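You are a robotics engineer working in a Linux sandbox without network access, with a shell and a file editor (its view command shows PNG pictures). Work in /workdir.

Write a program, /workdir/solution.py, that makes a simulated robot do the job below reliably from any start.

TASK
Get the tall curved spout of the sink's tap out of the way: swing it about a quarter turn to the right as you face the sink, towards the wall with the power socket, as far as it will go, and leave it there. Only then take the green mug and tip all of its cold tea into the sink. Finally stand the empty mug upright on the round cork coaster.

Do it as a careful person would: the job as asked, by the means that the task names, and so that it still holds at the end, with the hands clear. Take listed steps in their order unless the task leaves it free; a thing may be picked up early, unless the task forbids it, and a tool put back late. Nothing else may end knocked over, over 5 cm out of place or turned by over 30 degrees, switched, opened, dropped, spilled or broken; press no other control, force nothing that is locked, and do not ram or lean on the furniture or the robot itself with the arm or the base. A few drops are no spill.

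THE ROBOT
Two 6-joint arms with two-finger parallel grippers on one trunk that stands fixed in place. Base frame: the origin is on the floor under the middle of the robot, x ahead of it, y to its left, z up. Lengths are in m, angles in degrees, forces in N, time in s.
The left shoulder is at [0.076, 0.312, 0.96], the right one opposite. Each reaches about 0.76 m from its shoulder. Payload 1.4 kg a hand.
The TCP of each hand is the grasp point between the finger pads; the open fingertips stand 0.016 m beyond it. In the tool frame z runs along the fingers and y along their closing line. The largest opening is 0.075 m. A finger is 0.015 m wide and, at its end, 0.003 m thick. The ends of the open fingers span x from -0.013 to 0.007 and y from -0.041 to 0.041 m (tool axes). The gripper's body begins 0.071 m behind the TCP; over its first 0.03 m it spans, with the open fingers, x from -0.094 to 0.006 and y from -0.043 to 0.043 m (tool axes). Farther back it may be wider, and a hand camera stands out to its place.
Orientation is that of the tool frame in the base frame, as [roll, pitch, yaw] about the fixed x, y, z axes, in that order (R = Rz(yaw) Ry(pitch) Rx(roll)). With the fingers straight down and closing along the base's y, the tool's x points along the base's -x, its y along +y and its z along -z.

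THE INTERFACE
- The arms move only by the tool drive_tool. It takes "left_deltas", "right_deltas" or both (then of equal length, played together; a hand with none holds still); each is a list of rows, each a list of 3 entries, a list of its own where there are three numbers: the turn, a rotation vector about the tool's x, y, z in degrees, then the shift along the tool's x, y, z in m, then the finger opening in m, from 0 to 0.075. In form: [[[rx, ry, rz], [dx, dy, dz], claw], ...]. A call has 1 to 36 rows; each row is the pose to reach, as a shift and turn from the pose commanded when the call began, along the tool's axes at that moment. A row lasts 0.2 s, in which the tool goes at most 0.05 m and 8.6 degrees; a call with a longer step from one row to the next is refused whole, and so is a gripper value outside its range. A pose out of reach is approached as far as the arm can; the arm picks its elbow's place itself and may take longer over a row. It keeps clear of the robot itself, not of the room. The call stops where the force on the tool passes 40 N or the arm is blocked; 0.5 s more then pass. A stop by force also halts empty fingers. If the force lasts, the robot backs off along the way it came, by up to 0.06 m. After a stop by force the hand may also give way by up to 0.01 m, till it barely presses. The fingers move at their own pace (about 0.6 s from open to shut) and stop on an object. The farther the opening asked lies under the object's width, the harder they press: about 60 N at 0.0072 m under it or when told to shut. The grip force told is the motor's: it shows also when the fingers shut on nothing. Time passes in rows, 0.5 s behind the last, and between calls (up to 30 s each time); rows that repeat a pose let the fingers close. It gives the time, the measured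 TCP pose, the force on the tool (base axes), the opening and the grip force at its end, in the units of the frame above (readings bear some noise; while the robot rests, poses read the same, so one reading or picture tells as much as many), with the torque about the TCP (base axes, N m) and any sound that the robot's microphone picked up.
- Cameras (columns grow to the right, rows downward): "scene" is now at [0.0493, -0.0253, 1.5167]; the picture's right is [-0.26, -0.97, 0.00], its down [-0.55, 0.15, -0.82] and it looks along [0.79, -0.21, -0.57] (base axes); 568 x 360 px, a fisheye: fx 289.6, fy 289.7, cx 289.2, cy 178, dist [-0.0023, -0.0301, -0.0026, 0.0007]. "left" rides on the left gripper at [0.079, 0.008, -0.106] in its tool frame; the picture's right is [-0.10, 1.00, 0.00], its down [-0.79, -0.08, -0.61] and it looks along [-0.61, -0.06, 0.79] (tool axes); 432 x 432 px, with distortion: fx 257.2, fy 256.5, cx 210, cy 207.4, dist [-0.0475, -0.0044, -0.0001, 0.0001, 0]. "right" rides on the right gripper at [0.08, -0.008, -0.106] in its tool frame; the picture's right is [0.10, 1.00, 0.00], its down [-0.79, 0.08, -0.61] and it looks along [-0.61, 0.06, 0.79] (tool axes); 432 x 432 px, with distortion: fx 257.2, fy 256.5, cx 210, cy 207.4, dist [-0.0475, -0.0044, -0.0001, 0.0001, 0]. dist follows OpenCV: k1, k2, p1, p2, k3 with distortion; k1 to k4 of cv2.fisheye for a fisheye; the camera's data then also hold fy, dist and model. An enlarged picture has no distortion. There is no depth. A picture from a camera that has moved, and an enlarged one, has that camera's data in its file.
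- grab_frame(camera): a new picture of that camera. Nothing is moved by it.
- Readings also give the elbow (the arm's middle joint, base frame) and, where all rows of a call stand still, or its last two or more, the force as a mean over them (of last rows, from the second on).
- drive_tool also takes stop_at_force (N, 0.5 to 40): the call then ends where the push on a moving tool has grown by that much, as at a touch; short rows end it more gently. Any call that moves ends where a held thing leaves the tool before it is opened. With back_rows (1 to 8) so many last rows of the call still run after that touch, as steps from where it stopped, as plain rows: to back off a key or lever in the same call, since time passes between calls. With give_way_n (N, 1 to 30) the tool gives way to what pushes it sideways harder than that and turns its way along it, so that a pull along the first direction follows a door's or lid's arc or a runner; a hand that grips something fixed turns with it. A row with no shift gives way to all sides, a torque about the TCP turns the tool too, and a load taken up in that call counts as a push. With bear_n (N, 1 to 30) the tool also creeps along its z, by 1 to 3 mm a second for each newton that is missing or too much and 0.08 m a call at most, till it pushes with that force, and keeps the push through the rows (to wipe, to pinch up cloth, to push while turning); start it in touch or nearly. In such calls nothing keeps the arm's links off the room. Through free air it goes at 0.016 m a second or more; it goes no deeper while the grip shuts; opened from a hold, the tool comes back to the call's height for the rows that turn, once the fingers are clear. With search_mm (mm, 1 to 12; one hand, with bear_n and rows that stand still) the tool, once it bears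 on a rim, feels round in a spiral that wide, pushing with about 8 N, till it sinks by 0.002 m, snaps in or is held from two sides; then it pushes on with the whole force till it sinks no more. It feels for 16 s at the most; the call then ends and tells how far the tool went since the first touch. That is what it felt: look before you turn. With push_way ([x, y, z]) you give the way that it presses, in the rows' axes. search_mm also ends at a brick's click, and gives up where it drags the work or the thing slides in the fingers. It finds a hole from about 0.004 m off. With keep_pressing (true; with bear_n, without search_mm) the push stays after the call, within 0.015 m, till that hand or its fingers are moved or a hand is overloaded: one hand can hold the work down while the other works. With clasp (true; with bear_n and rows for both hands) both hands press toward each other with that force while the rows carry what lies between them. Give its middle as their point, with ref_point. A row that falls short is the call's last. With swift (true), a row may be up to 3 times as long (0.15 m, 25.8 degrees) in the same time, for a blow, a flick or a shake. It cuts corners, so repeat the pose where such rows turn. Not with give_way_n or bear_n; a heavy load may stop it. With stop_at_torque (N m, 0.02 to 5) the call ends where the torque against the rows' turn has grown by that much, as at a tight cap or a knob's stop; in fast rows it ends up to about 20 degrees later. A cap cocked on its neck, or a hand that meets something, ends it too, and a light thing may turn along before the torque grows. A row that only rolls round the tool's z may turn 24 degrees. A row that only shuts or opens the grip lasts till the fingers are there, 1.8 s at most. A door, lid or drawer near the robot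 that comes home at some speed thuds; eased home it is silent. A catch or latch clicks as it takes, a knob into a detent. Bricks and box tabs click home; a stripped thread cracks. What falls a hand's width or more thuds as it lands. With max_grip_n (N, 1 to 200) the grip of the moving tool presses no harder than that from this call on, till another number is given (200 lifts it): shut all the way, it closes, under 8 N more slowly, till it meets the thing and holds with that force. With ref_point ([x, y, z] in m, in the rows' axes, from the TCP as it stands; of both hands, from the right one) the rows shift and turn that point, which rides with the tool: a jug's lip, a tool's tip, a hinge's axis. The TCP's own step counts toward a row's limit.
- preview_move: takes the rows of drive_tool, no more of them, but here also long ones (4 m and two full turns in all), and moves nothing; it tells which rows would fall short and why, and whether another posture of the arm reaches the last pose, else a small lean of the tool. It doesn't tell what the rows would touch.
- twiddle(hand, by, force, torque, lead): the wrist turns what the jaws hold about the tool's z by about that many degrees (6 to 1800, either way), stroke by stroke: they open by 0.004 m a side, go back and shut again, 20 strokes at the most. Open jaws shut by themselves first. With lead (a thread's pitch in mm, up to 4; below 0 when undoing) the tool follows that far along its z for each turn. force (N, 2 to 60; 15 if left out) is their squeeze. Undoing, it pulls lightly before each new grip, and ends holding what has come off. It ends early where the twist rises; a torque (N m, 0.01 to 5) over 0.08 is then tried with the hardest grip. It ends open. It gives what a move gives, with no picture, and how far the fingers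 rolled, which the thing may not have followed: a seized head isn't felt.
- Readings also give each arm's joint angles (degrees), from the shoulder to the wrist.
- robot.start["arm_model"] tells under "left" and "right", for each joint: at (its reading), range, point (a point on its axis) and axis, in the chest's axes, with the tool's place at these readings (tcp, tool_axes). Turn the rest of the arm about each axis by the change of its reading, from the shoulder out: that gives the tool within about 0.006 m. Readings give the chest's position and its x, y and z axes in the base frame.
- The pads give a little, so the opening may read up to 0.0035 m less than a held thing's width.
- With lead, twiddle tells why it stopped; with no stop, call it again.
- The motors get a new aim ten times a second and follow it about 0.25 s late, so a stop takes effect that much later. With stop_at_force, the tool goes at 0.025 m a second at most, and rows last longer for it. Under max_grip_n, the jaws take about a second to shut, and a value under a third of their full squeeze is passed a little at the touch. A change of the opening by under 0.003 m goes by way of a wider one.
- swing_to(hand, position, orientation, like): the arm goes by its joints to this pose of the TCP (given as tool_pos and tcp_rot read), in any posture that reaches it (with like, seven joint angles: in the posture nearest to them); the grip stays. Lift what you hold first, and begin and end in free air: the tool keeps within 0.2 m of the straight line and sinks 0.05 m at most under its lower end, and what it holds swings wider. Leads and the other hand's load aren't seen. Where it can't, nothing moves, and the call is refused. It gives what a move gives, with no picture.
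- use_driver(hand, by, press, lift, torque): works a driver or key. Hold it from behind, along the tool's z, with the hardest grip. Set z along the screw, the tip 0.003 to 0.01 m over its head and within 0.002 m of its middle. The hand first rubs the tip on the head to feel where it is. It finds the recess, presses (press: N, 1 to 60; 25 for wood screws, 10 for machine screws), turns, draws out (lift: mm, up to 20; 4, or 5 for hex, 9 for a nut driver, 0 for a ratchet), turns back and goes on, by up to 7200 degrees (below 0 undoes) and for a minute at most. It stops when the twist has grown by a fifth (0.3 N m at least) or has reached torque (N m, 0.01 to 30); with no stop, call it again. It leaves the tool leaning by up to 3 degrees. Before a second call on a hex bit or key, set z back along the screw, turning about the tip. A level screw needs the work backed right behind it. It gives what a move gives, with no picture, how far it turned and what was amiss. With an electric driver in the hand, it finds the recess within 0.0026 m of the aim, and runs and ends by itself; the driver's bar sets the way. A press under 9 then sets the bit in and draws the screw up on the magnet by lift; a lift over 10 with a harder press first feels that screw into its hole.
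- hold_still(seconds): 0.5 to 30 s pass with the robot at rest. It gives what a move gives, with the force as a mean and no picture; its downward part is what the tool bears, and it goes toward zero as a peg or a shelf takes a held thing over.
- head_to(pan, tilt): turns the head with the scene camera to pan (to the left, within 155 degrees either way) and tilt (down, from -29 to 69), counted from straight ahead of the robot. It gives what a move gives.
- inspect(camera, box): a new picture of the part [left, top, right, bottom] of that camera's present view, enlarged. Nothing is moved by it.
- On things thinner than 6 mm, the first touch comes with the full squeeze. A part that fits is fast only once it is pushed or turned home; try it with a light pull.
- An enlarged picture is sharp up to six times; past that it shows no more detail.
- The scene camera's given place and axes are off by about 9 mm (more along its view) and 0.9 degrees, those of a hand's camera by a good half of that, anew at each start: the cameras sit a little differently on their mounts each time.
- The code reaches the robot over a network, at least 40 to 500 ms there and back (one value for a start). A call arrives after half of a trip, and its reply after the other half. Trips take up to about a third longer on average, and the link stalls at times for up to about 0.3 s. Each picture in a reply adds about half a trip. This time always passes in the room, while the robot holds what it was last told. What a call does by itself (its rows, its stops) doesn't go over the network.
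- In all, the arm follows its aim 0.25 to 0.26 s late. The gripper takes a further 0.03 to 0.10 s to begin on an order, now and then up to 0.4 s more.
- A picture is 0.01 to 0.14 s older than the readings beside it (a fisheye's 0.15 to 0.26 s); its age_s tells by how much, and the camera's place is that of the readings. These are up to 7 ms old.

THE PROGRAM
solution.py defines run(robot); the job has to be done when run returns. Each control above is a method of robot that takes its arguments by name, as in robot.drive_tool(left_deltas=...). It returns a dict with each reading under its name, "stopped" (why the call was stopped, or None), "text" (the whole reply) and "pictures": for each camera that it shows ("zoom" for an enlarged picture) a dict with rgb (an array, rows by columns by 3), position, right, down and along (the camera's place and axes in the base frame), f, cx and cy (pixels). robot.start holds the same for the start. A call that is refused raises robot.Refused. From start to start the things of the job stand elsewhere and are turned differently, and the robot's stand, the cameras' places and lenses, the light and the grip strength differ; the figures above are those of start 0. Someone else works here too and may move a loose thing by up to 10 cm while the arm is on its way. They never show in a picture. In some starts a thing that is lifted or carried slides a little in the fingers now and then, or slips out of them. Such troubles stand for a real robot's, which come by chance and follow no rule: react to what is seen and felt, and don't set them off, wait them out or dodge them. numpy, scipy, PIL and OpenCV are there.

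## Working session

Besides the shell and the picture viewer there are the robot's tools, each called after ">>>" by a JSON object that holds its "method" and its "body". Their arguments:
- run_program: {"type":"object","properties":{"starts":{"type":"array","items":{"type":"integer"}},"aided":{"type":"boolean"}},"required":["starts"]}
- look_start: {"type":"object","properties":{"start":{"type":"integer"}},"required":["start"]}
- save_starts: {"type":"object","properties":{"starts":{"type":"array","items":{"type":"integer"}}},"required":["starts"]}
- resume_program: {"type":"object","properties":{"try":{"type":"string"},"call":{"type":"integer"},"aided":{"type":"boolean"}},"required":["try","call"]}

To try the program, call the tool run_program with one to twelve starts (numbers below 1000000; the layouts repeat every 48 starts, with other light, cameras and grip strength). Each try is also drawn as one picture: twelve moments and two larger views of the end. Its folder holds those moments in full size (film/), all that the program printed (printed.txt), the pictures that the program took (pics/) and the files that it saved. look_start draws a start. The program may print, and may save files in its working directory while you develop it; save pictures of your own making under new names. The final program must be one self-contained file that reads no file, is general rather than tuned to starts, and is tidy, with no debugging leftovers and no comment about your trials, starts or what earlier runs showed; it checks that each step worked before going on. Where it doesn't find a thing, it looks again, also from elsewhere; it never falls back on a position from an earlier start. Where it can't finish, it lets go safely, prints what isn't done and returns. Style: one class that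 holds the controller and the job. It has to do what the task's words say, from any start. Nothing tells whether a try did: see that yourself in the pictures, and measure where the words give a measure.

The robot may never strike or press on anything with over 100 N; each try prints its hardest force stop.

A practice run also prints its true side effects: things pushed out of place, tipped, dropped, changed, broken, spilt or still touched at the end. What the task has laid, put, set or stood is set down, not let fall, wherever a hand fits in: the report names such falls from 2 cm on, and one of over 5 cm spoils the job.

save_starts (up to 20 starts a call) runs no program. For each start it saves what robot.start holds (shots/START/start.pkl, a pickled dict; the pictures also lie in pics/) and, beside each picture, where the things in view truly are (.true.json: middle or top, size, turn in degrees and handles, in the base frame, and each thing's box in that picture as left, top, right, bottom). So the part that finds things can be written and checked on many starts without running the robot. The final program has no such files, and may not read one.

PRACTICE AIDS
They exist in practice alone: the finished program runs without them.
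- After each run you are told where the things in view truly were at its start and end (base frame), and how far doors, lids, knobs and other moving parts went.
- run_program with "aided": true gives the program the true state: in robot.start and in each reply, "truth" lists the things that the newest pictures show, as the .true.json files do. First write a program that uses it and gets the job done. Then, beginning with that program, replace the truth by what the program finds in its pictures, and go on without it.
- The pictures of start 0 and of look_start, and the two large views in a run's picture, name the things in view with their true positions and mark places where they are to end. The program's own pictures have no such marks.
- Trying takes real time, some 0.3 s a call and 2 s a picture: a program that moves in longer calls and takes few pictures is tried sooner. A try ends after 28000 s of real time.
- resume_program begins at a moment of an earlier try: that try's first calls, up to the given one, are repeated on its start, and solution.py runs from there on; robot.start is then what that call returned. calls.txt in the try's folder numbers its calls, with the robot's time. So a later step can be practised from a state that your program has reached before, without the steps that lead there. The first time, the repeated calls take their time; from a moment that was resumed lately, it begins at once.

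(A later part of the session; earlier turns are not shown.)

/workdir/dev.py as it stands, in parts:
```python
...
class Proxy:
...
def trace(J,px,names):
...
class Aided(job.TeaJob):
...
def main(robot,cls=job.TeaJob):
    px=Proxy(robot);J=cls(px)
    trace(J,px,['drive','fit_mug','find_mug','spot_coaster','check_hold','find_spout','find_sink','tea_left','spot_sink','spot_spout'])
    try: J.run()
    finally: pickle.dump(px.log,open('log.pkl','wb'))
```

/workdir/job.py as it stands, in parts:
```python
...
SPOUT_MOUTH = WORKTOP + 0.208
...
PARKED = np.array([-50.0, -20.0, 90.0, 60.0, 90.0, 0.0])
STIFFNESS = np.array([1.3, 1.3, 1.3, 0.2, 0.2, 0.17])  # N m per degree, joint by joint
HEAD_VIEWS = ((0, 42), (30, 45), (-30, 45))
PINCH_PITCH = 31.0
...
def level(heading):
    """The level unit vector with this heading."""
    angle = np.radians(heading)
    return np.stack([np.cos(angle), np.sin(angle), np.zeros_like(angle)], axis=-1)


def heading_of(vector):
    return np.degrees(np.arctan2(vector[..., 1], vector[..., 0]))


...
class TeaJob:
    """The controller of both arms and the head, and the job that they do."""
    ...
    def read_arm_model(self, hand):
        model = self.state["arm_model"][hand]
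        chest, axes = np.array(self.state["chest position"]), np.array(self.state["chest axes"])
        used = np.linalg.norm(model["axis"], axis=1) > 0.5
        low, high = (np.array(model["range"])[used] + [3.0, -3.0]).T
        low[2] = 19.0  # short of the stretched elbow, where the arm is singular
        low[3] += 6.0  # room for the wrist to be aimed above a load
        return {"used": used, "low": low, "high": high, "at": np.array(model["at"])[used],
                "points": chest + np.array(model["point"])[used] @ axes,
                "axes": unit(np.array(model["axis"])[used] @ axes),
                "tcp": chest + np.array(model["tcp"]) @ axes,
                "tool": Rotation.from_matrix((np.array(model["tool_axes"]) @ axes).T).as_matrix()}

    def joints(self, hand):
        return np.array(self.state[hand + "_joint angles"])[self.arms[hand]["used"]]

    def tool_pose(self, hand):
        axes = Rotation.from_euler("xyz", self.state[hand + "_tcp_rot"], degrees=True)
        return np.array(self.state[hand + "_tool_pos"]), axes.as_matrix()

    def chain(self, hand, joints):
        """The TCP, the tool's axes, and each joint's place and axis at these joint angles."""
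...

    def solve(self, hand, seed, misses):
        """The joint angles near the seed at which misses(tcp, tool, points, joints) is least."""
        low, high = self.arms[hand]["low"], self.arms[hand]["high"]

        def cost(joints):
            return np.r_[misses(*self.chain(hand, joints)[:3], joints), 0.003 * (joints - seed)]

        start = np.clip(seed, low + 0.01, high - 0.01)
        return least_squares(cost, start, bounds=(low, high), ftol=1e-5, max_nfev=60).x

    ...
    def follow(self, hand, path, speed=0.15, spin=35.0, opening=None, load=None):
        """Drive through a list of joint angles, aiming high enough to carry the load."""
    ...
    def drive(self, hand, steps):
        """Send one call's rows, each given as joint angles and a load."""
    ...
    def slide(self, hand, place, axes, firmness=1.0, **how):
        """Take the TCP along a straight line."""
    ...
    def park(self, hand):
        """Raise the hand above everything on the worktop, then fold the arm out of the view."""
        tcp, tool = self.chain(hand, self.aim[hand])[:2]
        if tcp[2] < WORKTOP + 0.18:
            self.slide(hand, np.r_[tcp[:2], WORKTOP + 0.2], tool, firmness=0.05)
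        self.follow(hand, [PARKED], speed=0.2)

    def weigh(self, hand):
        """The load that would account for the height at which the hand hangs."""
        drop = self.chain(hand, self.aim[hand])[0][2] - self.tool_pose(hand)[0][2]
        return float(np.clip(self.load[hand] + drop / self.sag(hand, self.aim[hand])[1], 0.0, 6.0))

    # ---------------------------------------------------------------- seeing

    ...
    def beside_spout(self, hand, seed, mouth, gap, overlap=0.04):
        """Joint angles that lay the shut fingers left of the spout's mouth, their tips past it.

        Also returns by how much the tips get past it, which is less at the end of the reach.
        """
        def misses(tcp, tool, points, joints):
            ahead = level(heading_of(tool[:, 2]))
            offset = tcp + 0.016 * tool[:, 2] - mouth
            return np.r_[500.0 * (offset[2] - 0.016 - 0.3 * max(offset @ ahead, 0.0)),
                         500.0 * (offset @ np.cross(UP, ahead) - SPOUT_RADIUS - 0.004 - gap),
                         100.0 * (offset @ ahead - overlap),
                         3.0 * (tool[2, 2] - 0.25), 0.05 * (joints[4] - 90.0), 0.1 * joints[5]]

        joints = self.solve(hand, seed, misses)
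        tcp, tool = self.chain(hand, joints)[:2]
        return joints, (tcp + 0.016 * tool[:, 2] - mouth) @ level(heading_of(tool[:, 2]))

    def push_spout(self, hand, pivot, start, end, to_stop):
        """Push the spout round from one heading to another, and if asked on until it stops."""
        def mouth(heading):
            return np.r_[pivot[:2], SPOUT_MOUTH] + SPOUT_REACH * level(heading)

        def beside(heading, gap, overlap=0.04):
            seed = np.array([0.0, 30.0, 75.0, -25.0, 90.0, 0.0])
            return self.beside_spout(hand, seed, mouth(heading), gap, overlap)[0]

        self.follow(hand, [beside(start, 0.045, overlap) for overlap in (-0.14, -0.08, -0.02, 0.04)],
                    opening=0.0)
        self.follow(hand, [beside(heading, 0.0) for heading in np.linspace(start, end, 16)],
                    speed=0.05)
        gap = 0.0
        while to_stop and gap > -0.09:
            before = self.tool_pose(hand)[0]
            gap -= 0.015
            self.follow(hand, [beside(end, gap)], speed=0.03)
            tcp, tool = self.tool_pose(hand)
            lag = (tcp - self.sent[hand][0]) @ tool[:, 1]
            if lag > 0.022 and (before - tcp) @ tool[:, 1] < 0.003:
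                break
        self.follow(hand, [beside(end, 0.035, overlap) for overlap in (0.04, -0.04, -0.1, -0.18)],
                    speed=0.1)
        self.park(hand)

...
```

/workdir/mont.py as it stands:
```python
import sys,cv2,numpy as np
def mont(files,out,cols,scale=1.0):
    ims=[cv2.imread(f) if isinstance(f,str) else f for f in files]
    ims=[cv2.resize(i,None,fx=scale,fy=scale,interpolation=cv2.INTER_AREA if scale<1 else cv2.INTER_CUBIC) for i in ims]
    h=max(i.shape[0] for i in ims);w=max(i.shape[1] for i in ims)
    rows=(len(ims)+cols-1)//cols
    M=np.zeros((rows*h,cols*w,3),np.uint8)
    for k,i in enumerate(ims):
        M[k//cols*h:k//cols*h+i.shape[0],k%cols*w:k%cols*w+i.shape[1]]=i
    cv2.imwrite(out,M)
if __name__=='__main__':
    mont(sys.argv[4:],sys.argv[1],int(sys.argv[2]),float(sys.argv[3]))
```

>>> {"method": "run_program", "body": {"starts": [20], "aided": true}}

```text
start 20: the program crashed; ended at 26 s after 11 calls; force stops 1, the hardest at 40 N; side effects: counter sink tap spout was not taken as far as it goes; picture: runs/008_start20/film.png
truly, at the start (base frame, m): tap spout middle [0.861, 0.013, 1.182], turned to -30.0 degrees (shut 0.0, open 60.0); mug middle [0.497, 0.406, 0.957], turned -177.0 degrees; sink bowl middle [0.695, -0.026, 0.752], turned -90.0 degrees; coaster top [0.774, 0.36, 0.916], turned 91.0 degrees; sponge middle [0.498, 0.53, 0.926]; mug middle [0.538, -0.59, 0.957], turned -120.0 degrees; kitchen scale tare button middle [0.492, 0.675, 0.929], slid to -0.0 (shut 0.0, open 0.002)
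truly, at the end (base frame, m): tap spout middle [0.861, 0.013, 1.182], turned to -30.0 degrees (shut 0.0, open 60.0); mug middle [0.497, 0.406, 0.957], turned -177.0 degrees; sink bowl middle [0.695, -0.026, 0.752], turned -90.0 degrees; coaster top [0.774, 0.36, 0.916], turned 91.0 degrees; sink stopper middle [0.922, 0.164, 0.926], turned -90.0 degrees; tap lever middle [0.928, -0.085, 0.982], turned to -0.0 degrees (shut 0.0, open 40.0); coaster middle [0.774, 0.36, 0.913], turned 91.0 degrees; mug middle [0.538, -0.59, 0.957], turned -120.0 degrees; clean paper cup middle [0.858, 0.49, 0.987], turned -110.0 degrees; teapot lid middle [0.557, -0.794, 1.039], turned -100.0 degrees; tumbler middle [0.747, 0.52, 0.956], turned -90.0 degrees; teapot middle [0.558, -0.79, 0.969], turned -100.0 degrees
truly, parts that move: tap spout turns from 0 (shut) to 60 (open) degrees: -30 at the start, -30 to -30 on the way, -30 at the end; kitchen scale tare button slides from 0 (shut) to 2 (open) mm: -0 at the start, -0 to -0 on the way, -0 at the end; tap lever turns from 0 (shut) to 40 (open) degrees: -0 at the start, -0 to -0 on the way, -0 at the end
Traceback (most recent call last):
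  File "solution.py", line 3, in run
    def run(robot): dev.main(robot,dev.Aided)
                    ~~~~~~~~^^^^^^^^^^^^^^^^^
  File "/workdir/dev.py", line 51, in main
    try: J.run()
         ~~~~~^^
  File "/workdir/job.py", line 534, in run
    self.swing_spout()
    ~~~~~~~~~~~~~~~~^^
  File "/workdir/job.py", line 438, in swing_spout
    self.push_spout("left", pivot, heading, heading + 30.0, False)
    ~~~~~~~~~~~~~~~^^^^^^^^^^^^^^^^^^^^^^^^^^^^^^^^^^^^^^^^^^^^^^^
  File "/workdir/job.py", line 418, in push_spout
    self.follow(hand, [beside(heading, 0.0) for heading in np.linspace(start, end, 16)],
    ~~~~~~~~~~~^^^^^^^^^^^^^^^^^^^^^^^^^^^^^^^^^^^^^^^^^^^^^^^^^^^^^^^^^^^^^^^^^^^^^^^^^
  File "/workdir/job.py", line 227, in follow
    self.drive(hand, steps[first:first + 36])
    ~~~~~~~~~~^^^^^^^^^^^^^^^^^^^^^^^^^^^^^^^
  File "/workdir/dev.py", line 31, in w
    r=f(*a,**k)
  File "/workdir/job.py", line 241, in drive
    raise RuntimeError(f"the {hand} arm stopped: {self.state['stopped'] or 'out of reach'}")
RuntimeError: the left arm stopped: stopped in row 6 (left hand): the force on the tool passed its limit at 40 N (the readings are from after the stop); the commanded pose is now the measured one
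```

```bash
cd /workdir; cat > tr.sh <<'E'
#!/bin/bash
sed -z 's/\n      err/ err/g' /workdir/runs/$1*/trace.txt | sed -E 's/ +/ /g; s/\[ /[/g; s/ \]/]/g; s/0\.([0-9])/.\1/g'
E
chmod +x tr.sh; sed -i 's/; s\/0\\.(\[0-9\])\/.\\1\/g//' tr.sh; ./tr.sh 008
```

```text
1 slide<park l t 3.0 [0.308 0.297 1.107] w 0.0753 q [1 -8 82 85 90 0] [0.497, 0.406, 0.957] 0 0.91 err [1. -1. -3.] 0.0
2 park l t 6.2 [0.251 0.524 1.159] w 0.0753 q [-50 -20 90 60 90 0] [0.497, 0.406, 0.957] 0 0.91 err [1. -2. -1.] 0.0
3 slide<park r t 9.2 [0.307 -0.302 1.106] w 0.0753 q [-1 -8 82 85 90 0] [0.497, 0.406, 0.957] 0 0.91 err [1. -1. -4.] 0.0
4 park r t 12.4 [0.25 -0.525 1.16] w 0.0753 q [-50 -20 89 61 90 0] [0.497, 0.406, 0.957] 0 0.91 err [0. 1. -0.] 0.0
 8 find_sink None
 9 find_spout [0.928 -0.026 1.002] 150.0
10 push_spout<swing_spout l t 23.0 [0.79 0.128 1.157] w 0.0 q [14 67 25 -23 95 0] -30.0 err [-5. 4. 17.] 0.0
11 push_spout<swing_spout l t 25.5 [0.799 0.094 1.069] w 0.0 q [16 74 24 -20 94 0] -30.0 stopped in row 6 (left hand): the force on the tool passed its limit at 40 N (the readings are from after the stop); the commanded pose is now the measured one ['stops so far: 1, the hardest at 40 N', 'stopped in row 6 (left hand): the force on the tool passed its limit at 40 N (the readings are from after the stop); the commanded pose is now the measured one']
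```

```bash
cd /workdir; python3 - <<'E'
import pickle,numpy as np
np.set_printoptions(precision=4,suppress=True,linewidth=200)
L=pickle.load(open('runs/008_start20/log.pkl','rb'))
for i in (10,11):
    n,kw,r=L[i];print(len(kw['left_deltas']),[np.r_[x[0],x[1]] for x in kw['left_deltas'][-1:]]);print('\n'.join(l for l in r['text'].split('\n') if l.startswith('left')))
print([np.r_[x[0],x[1]] for x in kw['left_deltas'][:7]])
E
python3 mont.py v/a.png 3 1 $(ls runs/008_start20/film/* | tail -3); ls runs/008_start20/film/* | tail -3
```

```text
30 [array([ 61.3795, -52.3157,   9.6094,  -0.0126,  -0.6762,   0.046 ])]
left_tool_pos: [0.7903, 0.1283, 1.1571]
left_tcp_rot: [-5.3, 69.3, -14.8]
left_contact_force: [-14.3, 4.2, -1.9]
left_ft_torque: [-0.04, -0.11, -0.04]
left_width: 0.0
left_grasp_force: 38.8
left_joint angles: [14.3, 67.2, 0.0, 24.8, -22.7, 94.8, 0.2]
left_elbow: [0.3137, 0.2345, 1.0612]
left joints allow a turn about the tool's z of: [20.0, -100.0]
18 [array([10.9133, -2.9287, -4.8983,  0.0031, -0.1447, -0.0229])]
left_tool_pos: [0.7994, 0.0936, 1.0688]
left_tcp_rot: [-5.8, 77.8, -18.1]
left_contact_force: [-5.3, 1.0, -4.4]
left_ft_torque: [-0.02, 0.05, 0.02]
left_width: 0.0
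left_grasp_force: 0.0
left_joint angles: [16.5, 73.5, 0.0, 24.3, -20.0, 94.2, 0.3]
left_elbow: [0.3242, 0.2236, 1.0356]
left joints allow a turn about the tool's z of: [30.0, -90.0]
[array([ 0.3519, -0.1535, -0.0894,  0.0002, -0.0033, -0.0001]), array([ 1.0552, -0.4609, -0.2687,  0.0006, -0.0098, -0.0004]), array([ 2.1084, -0.923 , -0.5387,  0.0012, -0.0195, -0.001 ]), array([ 3.1596, -1.3861, -0.8102,  0.0017, -0.0293, -0.0018]), array([ 4.2089, -1.8505, -1.083 ,  0.0022, -0.039 , -0.0027]), array([ 5.2499, -2.1231, -1.3176,  0.0024, -0.0487, -0.0038]), array([ 6.2452, -1.6994, -1.4219,  0.0018, -0.0584, -0.0052])]
runs/008_start20/film/09_23s.png
runs/008_start20/film/10_26s.png
runs/008_start20/film/11_26s.png
```

View /workdir/v/a.png

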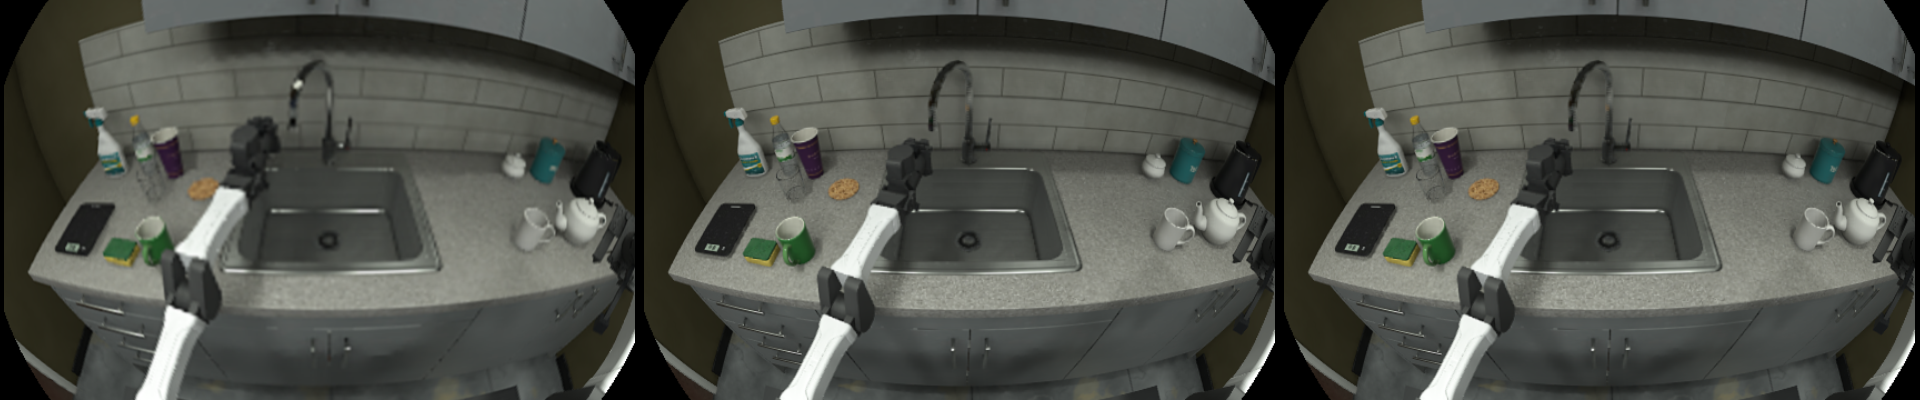

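```bash
cd /workdir; cat > solution.py <<'E'
import sys; sys.path.insert(0,'/workdir')
import dev,job,pickle,numpy as np
from job import *
def run(robot):
    J=dev.Aided(dev.Proxy(robot))
    for h in J.arms: J.park(h)
    piv=np.array([0.928,-0.026,SPOUT_MOUTH])
    def bes(h,gap,ov=0.04): return J.beside_spout('left',np.array([0.0, 30.0, 75.0, -25.0, 90.0, 0.0]),piv+0.19*level(h),gap,ov)[0]
    def go(q,**k):
        try: J.follow('left',q,opening=0,**k)
        except RuntimeError as e:
            print('STOP',e); J.sent['left']=J.tool_pose('left'); J.aim['left']=J.joints('left')
        print(q[-1].round(1),(J.joints('left')-q[-1]).round(1),((J.tool_pose('left')[0]-J.chain('left',q[-1])[0])*1000).round(),J.state['left_contact_force'])
    for ov in (-0.1,0,0.02,0.03,0.04): go([bes(150,0.045,ov)])
    for g in (0.035,0.025,0.015,0.005,0.045,0.005): go([bes(150,g)],speed=0.05)
    for e in (35,30,26,23,20,17,14):
        J.arms['left']['low'][2]=e
        go([bes(150,0.12,0.08)],speed=0.05);go([bes(150,0.03,0.08)],speed=0.05)
E
```

```text
(no output)
```

>>> {"method": "run_program", "body": {"starts": [20], "aided": true}}

```text
start 20: the program ran to its end; ended at 78 s after 29 calls; force stops 12, the hardest at 40 N; side effects: counter sink tap spout was not taken as far as it goes; picture: runs/009_start20/film.png
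truly, at the start (base frame, m): tap spout middle [0.861, 0.013, 1.182], turned to -30.0 degrees (shut 0.0, open 60.0); mug middle [0.497, 0.406, 0.957], turned -177.0 degrees; sink bowl middle [0.695, -0.026, 0.752], turned -90.0 degrees; coaster top [0.774, 0.36, 0.916], turned 91.0 degrees; sponge middle [0.498, 0.53, 0.926]; mug middle [0.538, -0.59, 0.957], turned -120.0 degrees; kitchen scale tare button middle [0.492, 0.675, 0.929], slid to -0.0 (shut 0.0, open 0.002)
truly, at the end (base frame, m): tap spout middle [0.861, 0.013, 1.182], turned to -30.0 degrees (shut 0.0, open 60.0); mug middle [0.497, 0.406, 0.957], turned -177.0 degrees; sink bowl middle [0.695, -0.026, 0.752], turned -90.0 degrees; coaster top [0.774, 0.36, 0.916], turned 91.0 degrees; sink stopper middle [0.922, 0.164, 0.926], turned -90.0 degrees; coaster middle [0.774, 0.36, 0.913], turned 91.0 degrees; tap lever middle [0.928, -0.085, 0.982], turned to -0.0 degrees (shut 0.0, open 40.0); clean paper cup middle [0.858, 0.49, 0.987], turned -110.0 degrees; mug middle [0.538, -0.59, 0.957], turned -120.0 degrees; tumbler middle [0.747, 0.52, 0.956], turned -90.0 degrees; teapot lid middle [0.557, -0.794, 1.039], turned -100.0 degrees; lid middle [0.878, 0.6, 1.12], turned -90.0 degrees; teapot middle [0.558, -0.79, 0.969], turned -100.0 degrees; water bottle middle [0.878, 0.6, 1.016], turned -90.0 degrees
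truly, parts that move: tap spout turns from 0 (shut) to 60 (open) degrees: -30 at the start, -30 to -30 on the way, -30 at the end; kitchen scale tare button slides from 0 (shut) to 2 (open) mm: -0 at the start, -0 to -0 on the way, -0 at the end; tap lever turns from 0 (shut) to 40 (open) degrees: -0 at the start, -0 to -0 on the way, -0 at the end
 0.5] [-10.  -1.  32.] [-3.2, 0.8, 0.1]
[ 17.9  68.4  30.  -33.2 109.3   9.4] [-0.1 -2.   0.3 -1.   0.5 -0.3] [-6.  6. 27.] [0.9, -0.9, 0.7]
[ 10.9  68.4  26.  -28.2 109.6   1.1] [ 0.3 -3.   2.1 -2.4  0.1  0.4] [-10.  -1.  30.] [-8.5, 1.2, -1.1]
[ 17.9  70.4  26.  -31.3 109.3   9. ] [-0.2 -1.8  0.7 -1.5  0.3 -0.5] [-5.  6. 23.] [3.8, -0.1, 0.8]
[ 10.8  69.8  23.  -26.3 109.    1.1] [ 0.1 -2.   2.  -2.   0.1  0.7] [-5. -0. 17.] [10.9, -1.8, -0.1]
STOP the left arm stopped: stopped in row 12 (left hand): the force on the tool passed its limit at 40 N (the readings are from after the stop); the commanded pose is now the measured one
[ 17.9  71.8  23.  -29.7 109.3   8.8] [-0.8 -0.7  3.2  0.3  0.  -0.9] [  5.   9. -19.] [15.3, -4.2, -0.5]
STOP the left arm stopped: stopped in row 13 (left hand): the force on the tool passed its limit at 40 N (the readings are from after the stop); the commanded pose is now the measured one
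[ 10.7  71.2  20.  -24.4 108.5   1. ] [ 0.2 -1.5  6.2 -1.3  0.1  0.7] [  4.  -4. -28.] [0.1, -0.1, -0.2]
STOP the left arm stopped: stopped in row 13 (left hand): the force on the tool passed its limit at 40 N (the readings are from after the stop); the commanded pose is now the measured one
[ 17.9  73.3  20.  -28.2 109.3   8.6] [-0.6 -2.4  5.9 -1.8 -0.3 -0.8] [  2.   7. -11.] [13.7, -4.6, 0.3]
STOP the left arm stopped: stopped in row 8 (left hand): the force on the tool passed its limit at 40 N (the readings are from after the stop); the commanded pose is now the measured one
[ 10.7  72.6  17.  -22.7 108.2   1. ] [ 3.2 -2.9  8.9 -4.7  0.5  3.6] [ -4. -43. -18.] [13.9, -4.2, -0.7]
STOP the left arm stopped: stopped in row 6 (left hand): the force on the tool passed its limit at 40 N (the readings are from after the stop); the commanded pose is now the measured one
[ 17.9  74.8  17.  -26.6 109.3   8.5] [-1.8 -2.3  9.3 -1.1 -0.3 -1.8] [ 12.  21. -45.] [2.2, -0.6, -2.4]
STOP the left arm stopped: stopped in row 11 (left hand): the force on the tool passed its limit at 40 N (the readings are from after the stop); the commanded pose is now the measured one
[ 10.6  73.9  14.5 -21.4 108.1   1. ] [ 1.  -5.1 12.6 -4.6  0.3  1.6] [  0. -13. -23.] [-4.3, 0.3, -2.5]
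STOP the left arm stopped: stopped in row 6 (left hand): the force on the tool passed its limit at 40 N (the readings are from after the stop); the commanded pose is now the measured one
[ 17.8  76.2  14.  -25.1 109.1   8.4] [-3.9 -4.4 10.6 -0.4 -0.3 -3.8] [ 15.  51. -31.] [1.6, -1.4, -2.5]
```

```bash
cd /workdir; head -22 runs/009*/printed.txt | cut -c1-130; python3 - <<'E'
import pickle,numpy as np
np.set_printoptions(precision=4,suppress=True,linewidth=200)
import job
for s in (0,8,20,9,31):
    class R: start=pickle.load(open(f'shots/{s}/start.pkl','rb'))
    J=job.TeaJob(R)
    print(s,[J.chain(h,np.array([0,70,20,-20,90,0.]))[0] for h in J.arms], R.start['left_contact_force'],R.start['left_tool_pos'],R.start['left_tcp_rot'],R.start['right_tool_pos'],R.start['right_tcp_rot'])
E
```

```text
[ 13.5  27.1  95.6 -47.   90.    0. ] [-0.3 -0.7 -0.3  0.8  0.2  0.1] [-1.  4.  6.] [-1.5, 1.0, 0.8]
[ 13.5  51.6  54.8 -30.9  90.    0. ] [-0.2 -0.6  0.  -0.   0.1  0.2] [-1.  4.  8.] [-12.0, 3.5, -2.4]
[ 13.6  59.6  38.6 -22.9  90.1   0. ] [-0.2 -0.9  1.6 -0.4  0.1  0.1] [-1.  3. -1.] [-7.7, 3.3, -1.2]
[ 13.6  66.5  24.9 -16.5  90.5   0. ] [-0.2 -2.6  4.6 -2.2 -0.2  0.2] [-3.  3.  4.] [-15.7, 4.8, -2.4]
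STOP the left arm stopped: stopped in row 4 (left hand): the force on the tool passed its limit at 40 N (the readings are from aft
[ 14.5  71.2  19.  -19.2  95.2   0.2] [-0.3 -0.3  6.1 -0.8 -0.3 -0. ] [  7.   2. -44.] [13.4, -2.9, -2.0]
STOP the left arm stopped: stopped in row 8 (left hand): the force on the tool passed its limit at 40 N (the readings are from aft
[ 15.4  71.7  19.  -20.4  95.6   0.3] [-0.3 -2.8  6.5 -2.5 -0.2  0. ] [  1.   3. -10.] [14.6, -3.9, 0.5]
STOP the left arm stopped: stopped in row 5 (left hand): the force on the tool passed its limit at 40 N (the readings are from aft
[ 16.2  72.1  19.  -21.5  95.7   0.4] [-0.3 -2.3  6.9 -1.1 -0.  -0.1] [  3.   2. -26.] [14.8, -3.7, -0.4]
[ 16.8  72.4  19.  -22.3  95.2   0.4] [-0.1 -3.3  6.7 -1.9  0.2 -0.1] [-0.  2. -8.] [-16.0, 4.8, -4.6]
STOP the left arm stopped: stopped in row 3 (left hand): the force on the tool passed its limit at 40 N (the readings are from aft
[ 17.4  72.6  19.  -22.8  93.9   0.4] [-0.6 -1.8  5.7 -0.1  1.4 -0.1] [  6.  10. -26.] [11.0, -2.6, -0.2]
[ 14.5  71.2  19.  -19.2  95.2   0.2] [ 0.3 -3.9  7.3 -3.1  0.1  0.1] [-3. -2.  1.] [-28.9, 6.9, -7.9]
[ 17.4  72.6  19.  -22.8  93.9   0.4] [-0.3 -4.3  6.3 -2.7  0.  -0.1] [-4.  5. 13.] [-13.9, 5.1, -2.6]
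STOP the left arm stopped: stopped in row 5 (left hand): the force on the tool passed its limit at 40 N (the readings are from aft
[ 11.6  64.5  35.  -35.  112.8   1.5] [  5.1   5.6 -10.8  10.3 -17.3  -1. ] [  -3. -118.  -17.] [12.6, -4.6, -0.4]
[ 18.   66.   35.  -35.8 109.2  10.1] [-0.1 -0.7 -0.5 -0.9 -0.  -0.4] [-3.  3. 17.] [11.9, -2.9, 2.3]
[ 11.2  66.6  30.  -31.  110.8   1.3] [ 0.1 -2.7  1.2 -1.9 -0.   0.5] [-10.  -1.  32.] [-3.2, 0.8, 0.1]
[ 17.9  68.4  30.  -33.2 109.3   9.4] [-0.1 -2.   0.3 -1.   0.5 -0.3] [-6.  6. 27.] [0.9, -0.9, 0.7]
[ 10.9  68.4  26.  -28.2 109.6   1.1] [ 0.3 -3.   2.1 -2.4  0.1  0.4] [-10.  -1.  30.] [-8.5, 1.2, -1.1]
[ 17.9  70.4  26.  -31.3 109.3   9. ] [-0.2 -1.8  0.7 -1.5  0.3 -0.5] [-5.  6. 23.] [3.8, -0.1, 0.8]
0 [array([0.8141, 0.2997, 1.1514]), array([ 0.8141, -0.3002,  1.1512])] [0.1, 0.2, -0.7] [0.2388, 0.4643, 1.0345] [179.2, 0.5, -179.9] [0.4989, -0.2984, 0.8814] [-179.8, 0.7, 180.0]
8 [array([0.8139, 0.3001, 1.1509]), array([ 0.8139, -0.3   ,  1.151 ])] [-0.2, -0.3, -0.5] [0.2383, 0.4612, 1.0343] [-179.9, 0.4, -179.8] [0.4977, -0.3035, 0.8756] [-179.6, 0.3, 180.0]
20 [array([0.8138, 0.2999, 1.1512]), array([ 0.8139, -0.3   ,  1.1512])] [0.5, -2.0, 0.0] [0.3076, 0.2975, 0.8851] [-179.6, 0.6, 179.4] [0.3062, -0.3003, 0.8843] [179.7, 0.2, 180.0]
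9 [array([0.814 , 0.3001, 1.1512]), array([ 0.814 , -0.3001,  1.1512])] [-0.3, 0.7, 0.0] [0.3064, 0.2997, 0.8852] [-179.7, 0.2, 179.8] [0.3086, -0.3002, 0.8845] [179.6, 0.7, -180.0]
31 [array([0.814 , 0.3   , 1.1514]), array([ 0.814 , -0.2999,  1.1514])] [-0.8, 0.7, -0.4] [0.3057, 0.3024, 1.0335] [179.5, 0.2, 179.9] [0.2373, -0.4622, 1.0344] [-179.7, 0.1, 179.7]
```

```bash
cd /workdir; cat > ed.py <<'E'
def sub(a,b,f='/workdir/job.py'):
    s=open(f).read(); assert s.count(a)==1,(s.count(a),a); open(f,'w').write(s.replace(a,b))
def between(a,b,new,f='/workdir/job.py'):
    s=open(f).read(); assert s.count(a)==1,(s.count(a),a); i=s.index(a); j=s.index(b,i+1); open(f,'w').write(s[:i]+new+s[j:])
E
python3 - <<'E'
from ed import *
sub("        low[2] = 19.0  # short of the stretched elbow, where the arm is singular\n","")
sub("def solve(self, hand, seed, misses):","def solve(self, hand, seed, misses, elbow=ELBOW_BENT):")
sub('''        low, high = self.arms[hand]["low"], self.arms[hand]["high"]
''','''        low, high = self.arms[hand]["low"].copy(), self.arms[hand]["high"]
        low[2] = elbow
''')
sub("HEAD_VIEWS =","ELBOW_BENT = 36.0  # with a straighter elbow the joints' friction reads as a large force\nELBOW_STRETCHED = 28.0\nHEAD_VIEWS =")
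sub('''            self.drive(hand, steps[first:first + 36])
''','''            if not self.drive(hand, steps[first:first + 36]):
                return False
        return True
''')
sub('''            raise RuntimeError(f"the {hand} arm stopped: {self.state['stopped'] or 'out of reach'}")
''','''            self.sent[hand], self.aim[hand] = self.tool_pose(hand), self.joints(hand)
            self.load[hand] = 0.0
            return False
        return True
''')
sub('''        self.follow(hand, [PARKED], speed=0.2)
''','''        self.follow(hand, [PARKED], speed=0.2)
        # Rows are relative. One absolute move makes the commanded pose known again.
        tcp, tool = self.chain(hand, PARKED)[:2]
        angles = Rotation.from_matrix(tool).as_euler("xyz", degrees=True)
        self.state = self.robot.swing_to(hand=hand, position=tcp.tolist(), orientation=angles.tolist(),
                                         like=np.insert(PARKED, 2, 0.0).tolist())
        self.sent[hand], self.aim[hand] = (tcp, tool), PARKED
''')
sub("        joints = self.solve(hand, seed, misses)\n","        joints = self.solve(hand, seed, misses, ELBOW_STRETCHED)\n")
sub("3.0 * (tool[2, 2] - 0.25), 0.05 * (joints[4] - 90.0), 0.1 * joints[5]]","3.0 * (tool[2, 2] - 0.25), 0.15 * (joints[4] - 90.0), 0.1 * joints[5],\n                         0.13 * min(joints[2] - ELBOW_BENT - 2.0, 0.0)]")
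sub('''        self.follow(hand, [beside(end, 0.035, overlap) for overlap in (0.04, -0.04, -0.1, -0.18)],
                    speed=0.1)
''','''        tcp, tool = self.tool_pose(hand)
        self.slide(hand, tcp + 0.008 * tool[:, 1] - 0.015 * tool[:, 2], tool, speed=0.05)
        self.slide(hand, tcp + 0.02 * tool[:, 1] - 0.16 * level(heading_of(tool[:, 2])), tool)
''')
E
cat > solution.py <<'E'
import sys; sys.path.insert(0,'/workdir')
import dev
def run(robot): dev.main(robot,dev.Aided)
E
cp solution.py sol_aided.py
```

```text
(no output)
```

>>> {"method": "run_program", "body": {"starts": [20], "aided": true}}

```text
start 20: the program ran to its end; ended at 142 s after 69 calls; force stops 0; side effects: none; picture: runs/010_start20/film.png
truly, at the start (base frame, m): tap spout middle [0.861, 0.013, 1.182], turned to -30.0 degrees (shut 0.0, open 60.0); mug middle [0.497, 0.406, 0.957], turned -177.0 degrees; sink bowl middle [0.695, -0.026, 0.752], turned -90.0 degrees; coaster top [0.774, 0.36, 0.916], turned 91.0 degrees; sponge middle [0.498, 0.53, 0.926]; mug middle [0.538, -0.59, 0.957], turned -120.0 degrees; kitchen scale tare button middle [0.492, 0.675, 0.929], slid to -0.0 (shut 0.0, open 0.002)
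truly, at the end (base frame, m): tap spout middle [0.889, -0.093, 1.182], turned to 60.0 degrees (shut 0.0, open 60.0); mug middle [0.705, 0.355, 0.959], turned 174.0 degrees; sink bowl middle [0.695, -0.026, 0.752], turned -90.0 degrees; sponge middle [0.498, 0.53, 0.926]; mug middle [0.538, -0.59, 0.957], turned -120.0 degrees; teapot lid middle [0.557, -0.794, 1.039], turned -100.0 degrees; kitchen scale middle [0.578, 0.73, 0.919], turned -90.0 degrees; teapot middle [0.558, -0.79, 0.969], turned -100.0 degrees
truly, parts that move: tap spout turns from 0 (shut) to 60 (open) degrees: -30 at the start, -30 to 60 on the way, 60 at the end; kitchen scale tare button slides from 0 (shut) to 2 (open) mm: -0 at the start, -0 to -0 on the way, -0 at the end; tap lever turns from 0 (shut) to 40 (open) degrees: -0 at the start, -0 to -0 on the way, -0 at the end; top service counter drawer slides from 0 (shut) to 475 (open) mm: 0 at the start, 0 to 0 on the way, 0 at the end; second service counter drawer slides from 0 (shut) to 475 (open) mm: 0 at the start, 0 to 0 on the way, 0 at the end
```

```bash
cd /workdir; ./tr.sh 010 | grep -v "park" | cut -c1-170
```

```text
 10 find_sink None
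 11 find_spout [0.928 -0.026 1.002] 150.0
12 push_spout<swing_spout l t 24.9 [0.788 0.128 1.137] w 0.0 q [14 64 37 -33 93 1] -30.0 err [-2. 3. -0.] 0.0
13 push_spout<swing_spout l t 29.6 [0.749 -0.005 1.139] w 0.0 q [24 68 30 -31 92 0] -2.8 err [2. 8. 6.] 0.0
14 slide<push_spout<swing_spout l t 31.6 [0.741 0.004 1.129] w 0.0 q [24 61 45 -38 92 1] -2.7 err [2. -3. -4.] 0.0
15 slide<push_spout<swing_spout l t 34.0 [0.612 0.071 1.131] w 0.0 q [23 26 106 -63 91 1] -2.7 err [3. -2. -7.] 0.0
 18 find_spout [0.928 -0.026 1.002] 177.3
19 push_spout<swing_spout r t 47.7 [0.724 0.042 1.146] w 0.0002 q [27 64 36 -32 88 0] -2.7 err [-2. -2. 8.] 0.0
20 push_spout<swing_spout r t 54.6 [0.803 -0.166 1.136] w 0.0002 q [10 69 28 -30 87 -1] 52.2 err [-5. 14. 9.] 0.0
21 push_spout<swing_spout r t 56.6 [0.805 -0.175 1.136] w 0.0002 q [9 69 28 -30 88 0] 55.2 err [-5. 19. 8.] 0.0
22 push_spout<swing_spout r t 58.6 [0.807 -0.183 1.134] w 0.0002 q [9 69 28 -30 90 2] 58.2 err [-5. 24. 7.] 0.0
23 push_spout<swing_spout r t 60.6 [0.808 -0.188 1.134] w 0.0002 q [9 70 27 -30 92 4] 60.0 err [-5. 33. 6.] 0.0
24 push_spout<swing_spout r t 62.6 [0.809 -0.189 1.134] w 0.0002 q [9 70 27 -31 92 6] 60.0 err [-6. 46. 7.] 0.0
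25 slide<push_spout<swing_spout r t 65.1 [0.798 -0.182 1.117] w 0.0002 q [9 64 43 -39 93 6] 60.0 err [4. 1. -12.] 0.0
26 slide<push_spout<swing_spout r t 67.5 [0.65 -0.189 1.129] w 0.0002 q [12 27 105 -64 95 5] 60.0 err [4. -2. -7.] 0.0
 29 find_spout [0.928 -0.026 1.002] 240.0
 31 spot_coaster [0.741 0.363 0.916]
 33 fit_mug [0.497 0.411 1.005] [0.027 0.004 1.] 1.192
 33 find_mug [0.497 0.411 1.005] -174.0
34 pick_mug l t 78.4 [0.456 0.429 1.065] w 0.0399 q [-16 -8 111 18 97 4] [0.497, 0.406, 0.957] 0 0.91 err [-1. 0. 4.] 0.0
 35 fit_mug [0.497 0.411 1.005] [0.027 0.005 1.] 1.207
 36 fit_mug [0.509 0.413 0.998] [0.036 0.006 0.999] 0.642
37 slide<pick_mug l t 82.1 [0.498 0.444 1.011] w 0.0399 q [-16 3 112 7 97 4] [0.497, 0.406, 0.957] 0 0.91 err [-4. -2. -3.] 0.0
 38 fit_mug [0.499 0.413 1.012] [-0.037 -0.014 0.999] 1.292
39 slide<pick_mug l t 84.3 [0.497 0.446 1.006] w 0.0399 q [-16 3 114 5 97 4] [0.497, 0.406, 0.957] 0 0.91 err [2. -2. 0.] 0.0
 40 fit_mug [0.499 0.414 1.013] [-0.029 -0.018 0.999] 1.279
41 set_fingers<pick_mug l t 86.4 [0.497 0.446 1.006] w 0.0118 q [-16 3 114 4 96 4] [0.491, 0.411, 0.958] 0 0.91 err [3. -2. 1.] 0.0
 42 fit_mug [0.468 0.419 1.009] [-0.085 -0.004 0.996] 0.874
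 held [-37.4 -12.1 2.8] [-4.5 1.5] None
43 slide<pick_mug l t 90.0 [0.496 0.448 1.049] w 0.009 q [-17 2 105 15 97 4] [0.493, 0.415, 0.995] 4 0.943 err [2. 0. -6.] 4.0
 44 fit_mug [0.458 0.424 1.045] [-0.332 -0.032 0.943] 0.648
 held [-45. -6.1 -3.7] [-18.6 6.7] None
45 pour l t 95.8 [0.674 0.142 1.068] w 0.008 q [18 48 36 37 106 8] [0.665, 0.121, 1.011] 12 0.95 err [0. 3. 9.] 4.0
 46 fit_mug [0.66 0.113 1.069] [-0.214 -0.052 0.975] 0.923
 held [-14. -29.2 2.6] [-10.6 -2.2] None
47 pour l t 101.4 [0.71 0.051 1.058] w 0.008 q [23 54 36 24 83 -70] [0.719, 0.079, 0.997] 55 0.919 err [-3. 2. 12.] 4.0
49 pour l t 106.7 [0.676 0.035 1.077] w 0.0079 q [26 47 86 -53 87 -107] [0.725, 0.066, 1.044] 108 0.968 err [1. 1. -4.] 3.0
 51 fit_mug [0.674 0.048 1.049] [-0.872 -0.327 -0.363] 1.229
 held [-12.5 -27.8 5.] [-10.3 -1.2] None
52 pour l t 113.5 [0.708 0.047 1.04] w 0.0079 q [23 54 39 22 83 -70] [0.715, 0.073, 0.979] 55 0.9 err [-5. -1. -6.] 3.0
54 pour l t 117.7 [0.675 0.137 1.05] w 0.0079 q [18 49 36 37 106 8] [0.663, 0.113, 0.992] 11 0.933 err [1. -2. -8.] 3.0
 55 fit_mug [0.662 0.107 1.052] [-0.175 -0.066 0.982] 1.198
 held [-13.1 -30. 2.6] [-10. -2.6] None
56 set_down l t 122.2 [0.705 0.39 1.05] w 0.0079 q [-6 50 36 34 99 11] [0.706, 0.354, 0.994] 12 0.935 err [-2. -1. 3.] 3.0
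 57 fit_mug [0.699 0.359 1.056] [-0.262 -0.025 0.965] 1.236
 held [-15.8 -27.9 3.8] [-12.8 -0.9] None
 59 spot_coaster [0.739 0.363 0.916]
60 set_down l t 126.6 [0.709 0.39 1.015] w 0.0079 q [-6 53 37 33 98 9] [0.707, 0.355, 0.961] 9 0.904 err [-2. -0. 13.] 3.0
61 set_down l t 129.3 [0.71 0.391 1.014] w 0.0079 q [-6 53 37 32 98 9] [0.708, 0.355, 0.961] 9 0.904 err [-1. 0. 11.] 0.0
63 set_fingers<set_down l t 131.4 [0.711 0.391 1.012] w 0.0301 q [-7 53 37 32 98 9] [0.705, 0.355, 0.959] 13 0.898 err [-1. 1. 9.] 0.0
64 slide<set_down l t 134.0 [0.692 0.386 1.047] w 0.0301 q [-6 50 35 38 98 9] [0.705, 0.355, 0.959] 13 0.898 err [2. 2. -9.] 0.0
65 slide<set_down l t 136.2 [0.618 0.365 1.133] w 0.0301 q [-5 34 41 49 100 10] [0.705, 0.355, 0.959] 13 0.898 err [4. 2. -4.] 0.0
 69 fit_mug [0.684 0.355 1.005] [-0.009 0.006 1.] 0.637
 69 find_mug [0.684 0.355 1.005] -177.0
```

```bash
cd /workdir; P=runs/010_start20/pics; python3 mont.py v/a.png 4 0.75 $P/036_left.png $P/040_left.png $P/042_left.png $P/046_left.png $P/048_zoom.png $P/059_zoom.png $P/062_zoom.png $P/069_zoom.png
```

```text
[ WARN:0@0.009] global loadsave.cpp:275 findDecoder imread_('runs/010_start20/pics/036_left.png'): can't open/read file: check file path/integrity
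[ WARN:0@0.009] global loadsave.cpp:275 findDecoder imread_('runs/010_start20/pics/040_left.png'): can't open/read file: check file path/integrity
[ WARN:0@0.009] global loadsave.cpp:275 findDecoder imread_('runs/010_start20/pics/042_left.png'): can't open/read file: check file path/integrity
[ WARN:0@0.017] global loadsave.cpp:275 findDecoder imread_('runs/010_start20/pics/048_zoom.png'): can't open/read file: check file path/integrity
[ WARN:0@0.017] global loadsave.cpp:275 findDecoder imread_('runs/010_start20/pics/059_zoom.png'): can't open/read file: check file path/integrity
[ WARN:0@0.028] global loadsave.cpp:275 findDecoder imread_('runs/010_start20/pics/069_zoom.png'): can't open/read file: check file path/integrity
Traceback (most recent call last):
  File "/workdir/mont.py", line 12, in <module>
    mont(sys.argv[4:],sys.argv[1],int(sys.argv[2]),float(sys.argv[3]))
    ~~~~^^^^^^^^^^^^^^^^^^^^^^^^^^^^^^^^^^^^^^^^^^^^^^^^^^^^^^^^^^^^^^
  File "/workdir/mont.py", line 4, in mont
    ims=[cv2.resize(i,None,fx=scale,fy=scale,interpolation=cv2.INTER_AREA if scale<1 else cv2.INTER_CUBIC) for i in ims]
         ~~~~~~~~~~^^^^^^^^^^^^^^^^^^^^^^^^^^^^^^^^^^^^^^^^^^^^^^^^^^^^^^^^^^^^^^^^^^^^^^^^^^^^^^^^^^^^^^^
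cv2.error: OpenCV(4.12.0) /io/opencv/modules/imgproc/src/resize.cpp:4208: error: (-215:Assertion failed) !ssize.empty() in function 'resize'
```

View /workdir/v/a.png

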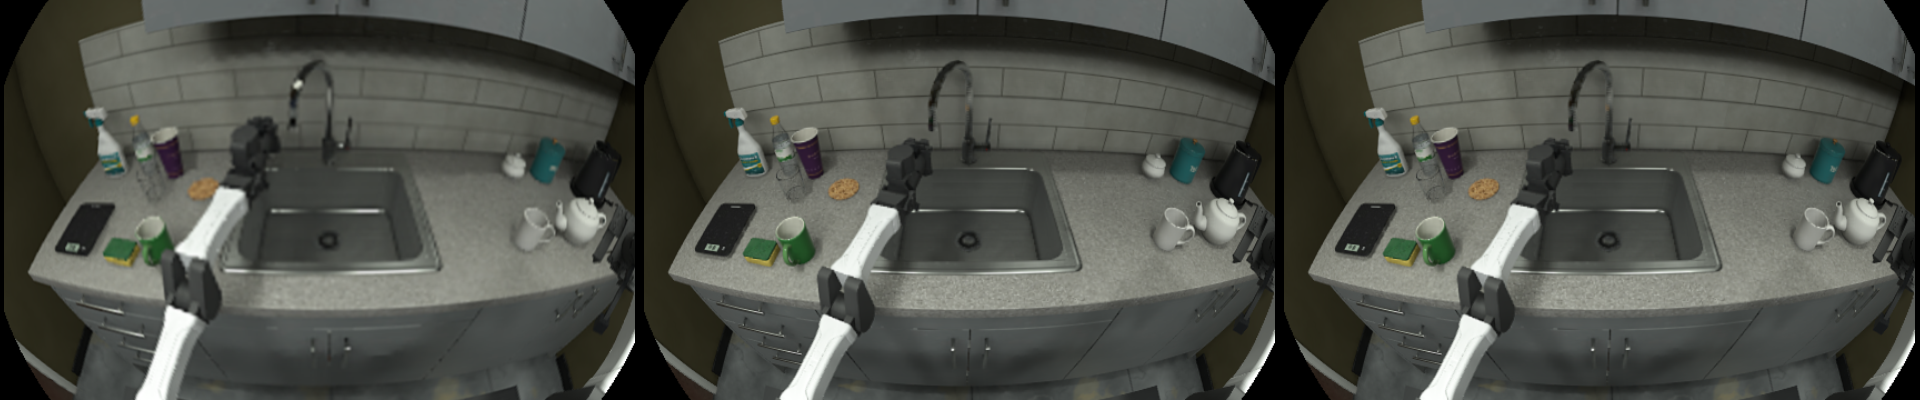

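```bash
cd /workdir; cat > logs.py <<'E'
import glob,pickle,cv2,numpy as np,os
from mont import mont
np.set_printoptions(precision=3,suppress=True,linewidth=200)
def load(run):
    d=glob.glob(f'/workdir/runs/{int(run):03d}_*')[0];L=pickle.load(open(d+'/log.pkl','rb'))
    files=[f for f in sorted(glob.glob(d+'/pics/*.png')) if '/000_' not in f]
    P=[p for n,kw,r in L[1:] for p in r['pictures'].values()]
    assert len(P)==len(files),(d,len(P),len(files))
    for p,f in zip(P,files): p['file']=f
    return L
def pic(L,i):
    p=dict(list(L[i][2]['pictures'].values())[0]);p['rgb']=cv2.imread(p['file'])[...,::-1].copy();return p
def bgr(p,label=None):
    im=p['rgb'][...,::-1].astype(np.float32);im=np.clip(im*max(1,170/np.percentile(im,97)),0,255).astype(np.uint8).copy()
    if label is not None: cv2.putText(im,str(label),(5,28),0,0.9,(0,255,255),2)
    return im
def show(items,cols=4,size=400):
    mont([cv2.resize(i,(size*i.shape[1]//i.shape[0],size),interpolation=cv2.INTER_AREA) for i in items],'/workdir/v/a.png',cols)
def start_of(run): return int(glob.glob(f'/workdir/runs/{int(run):03d}_*')[0].split('start')[1])
if __name__=='__main__':
    import sys
    L=load(sys.argv[1]);show([bgr(pic(L,int(i)),i) for i in sys.argv[2:]])
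E
python3 logs.py 10 36 40 42 46 48 59 62 69
```

```text
(no output)
```

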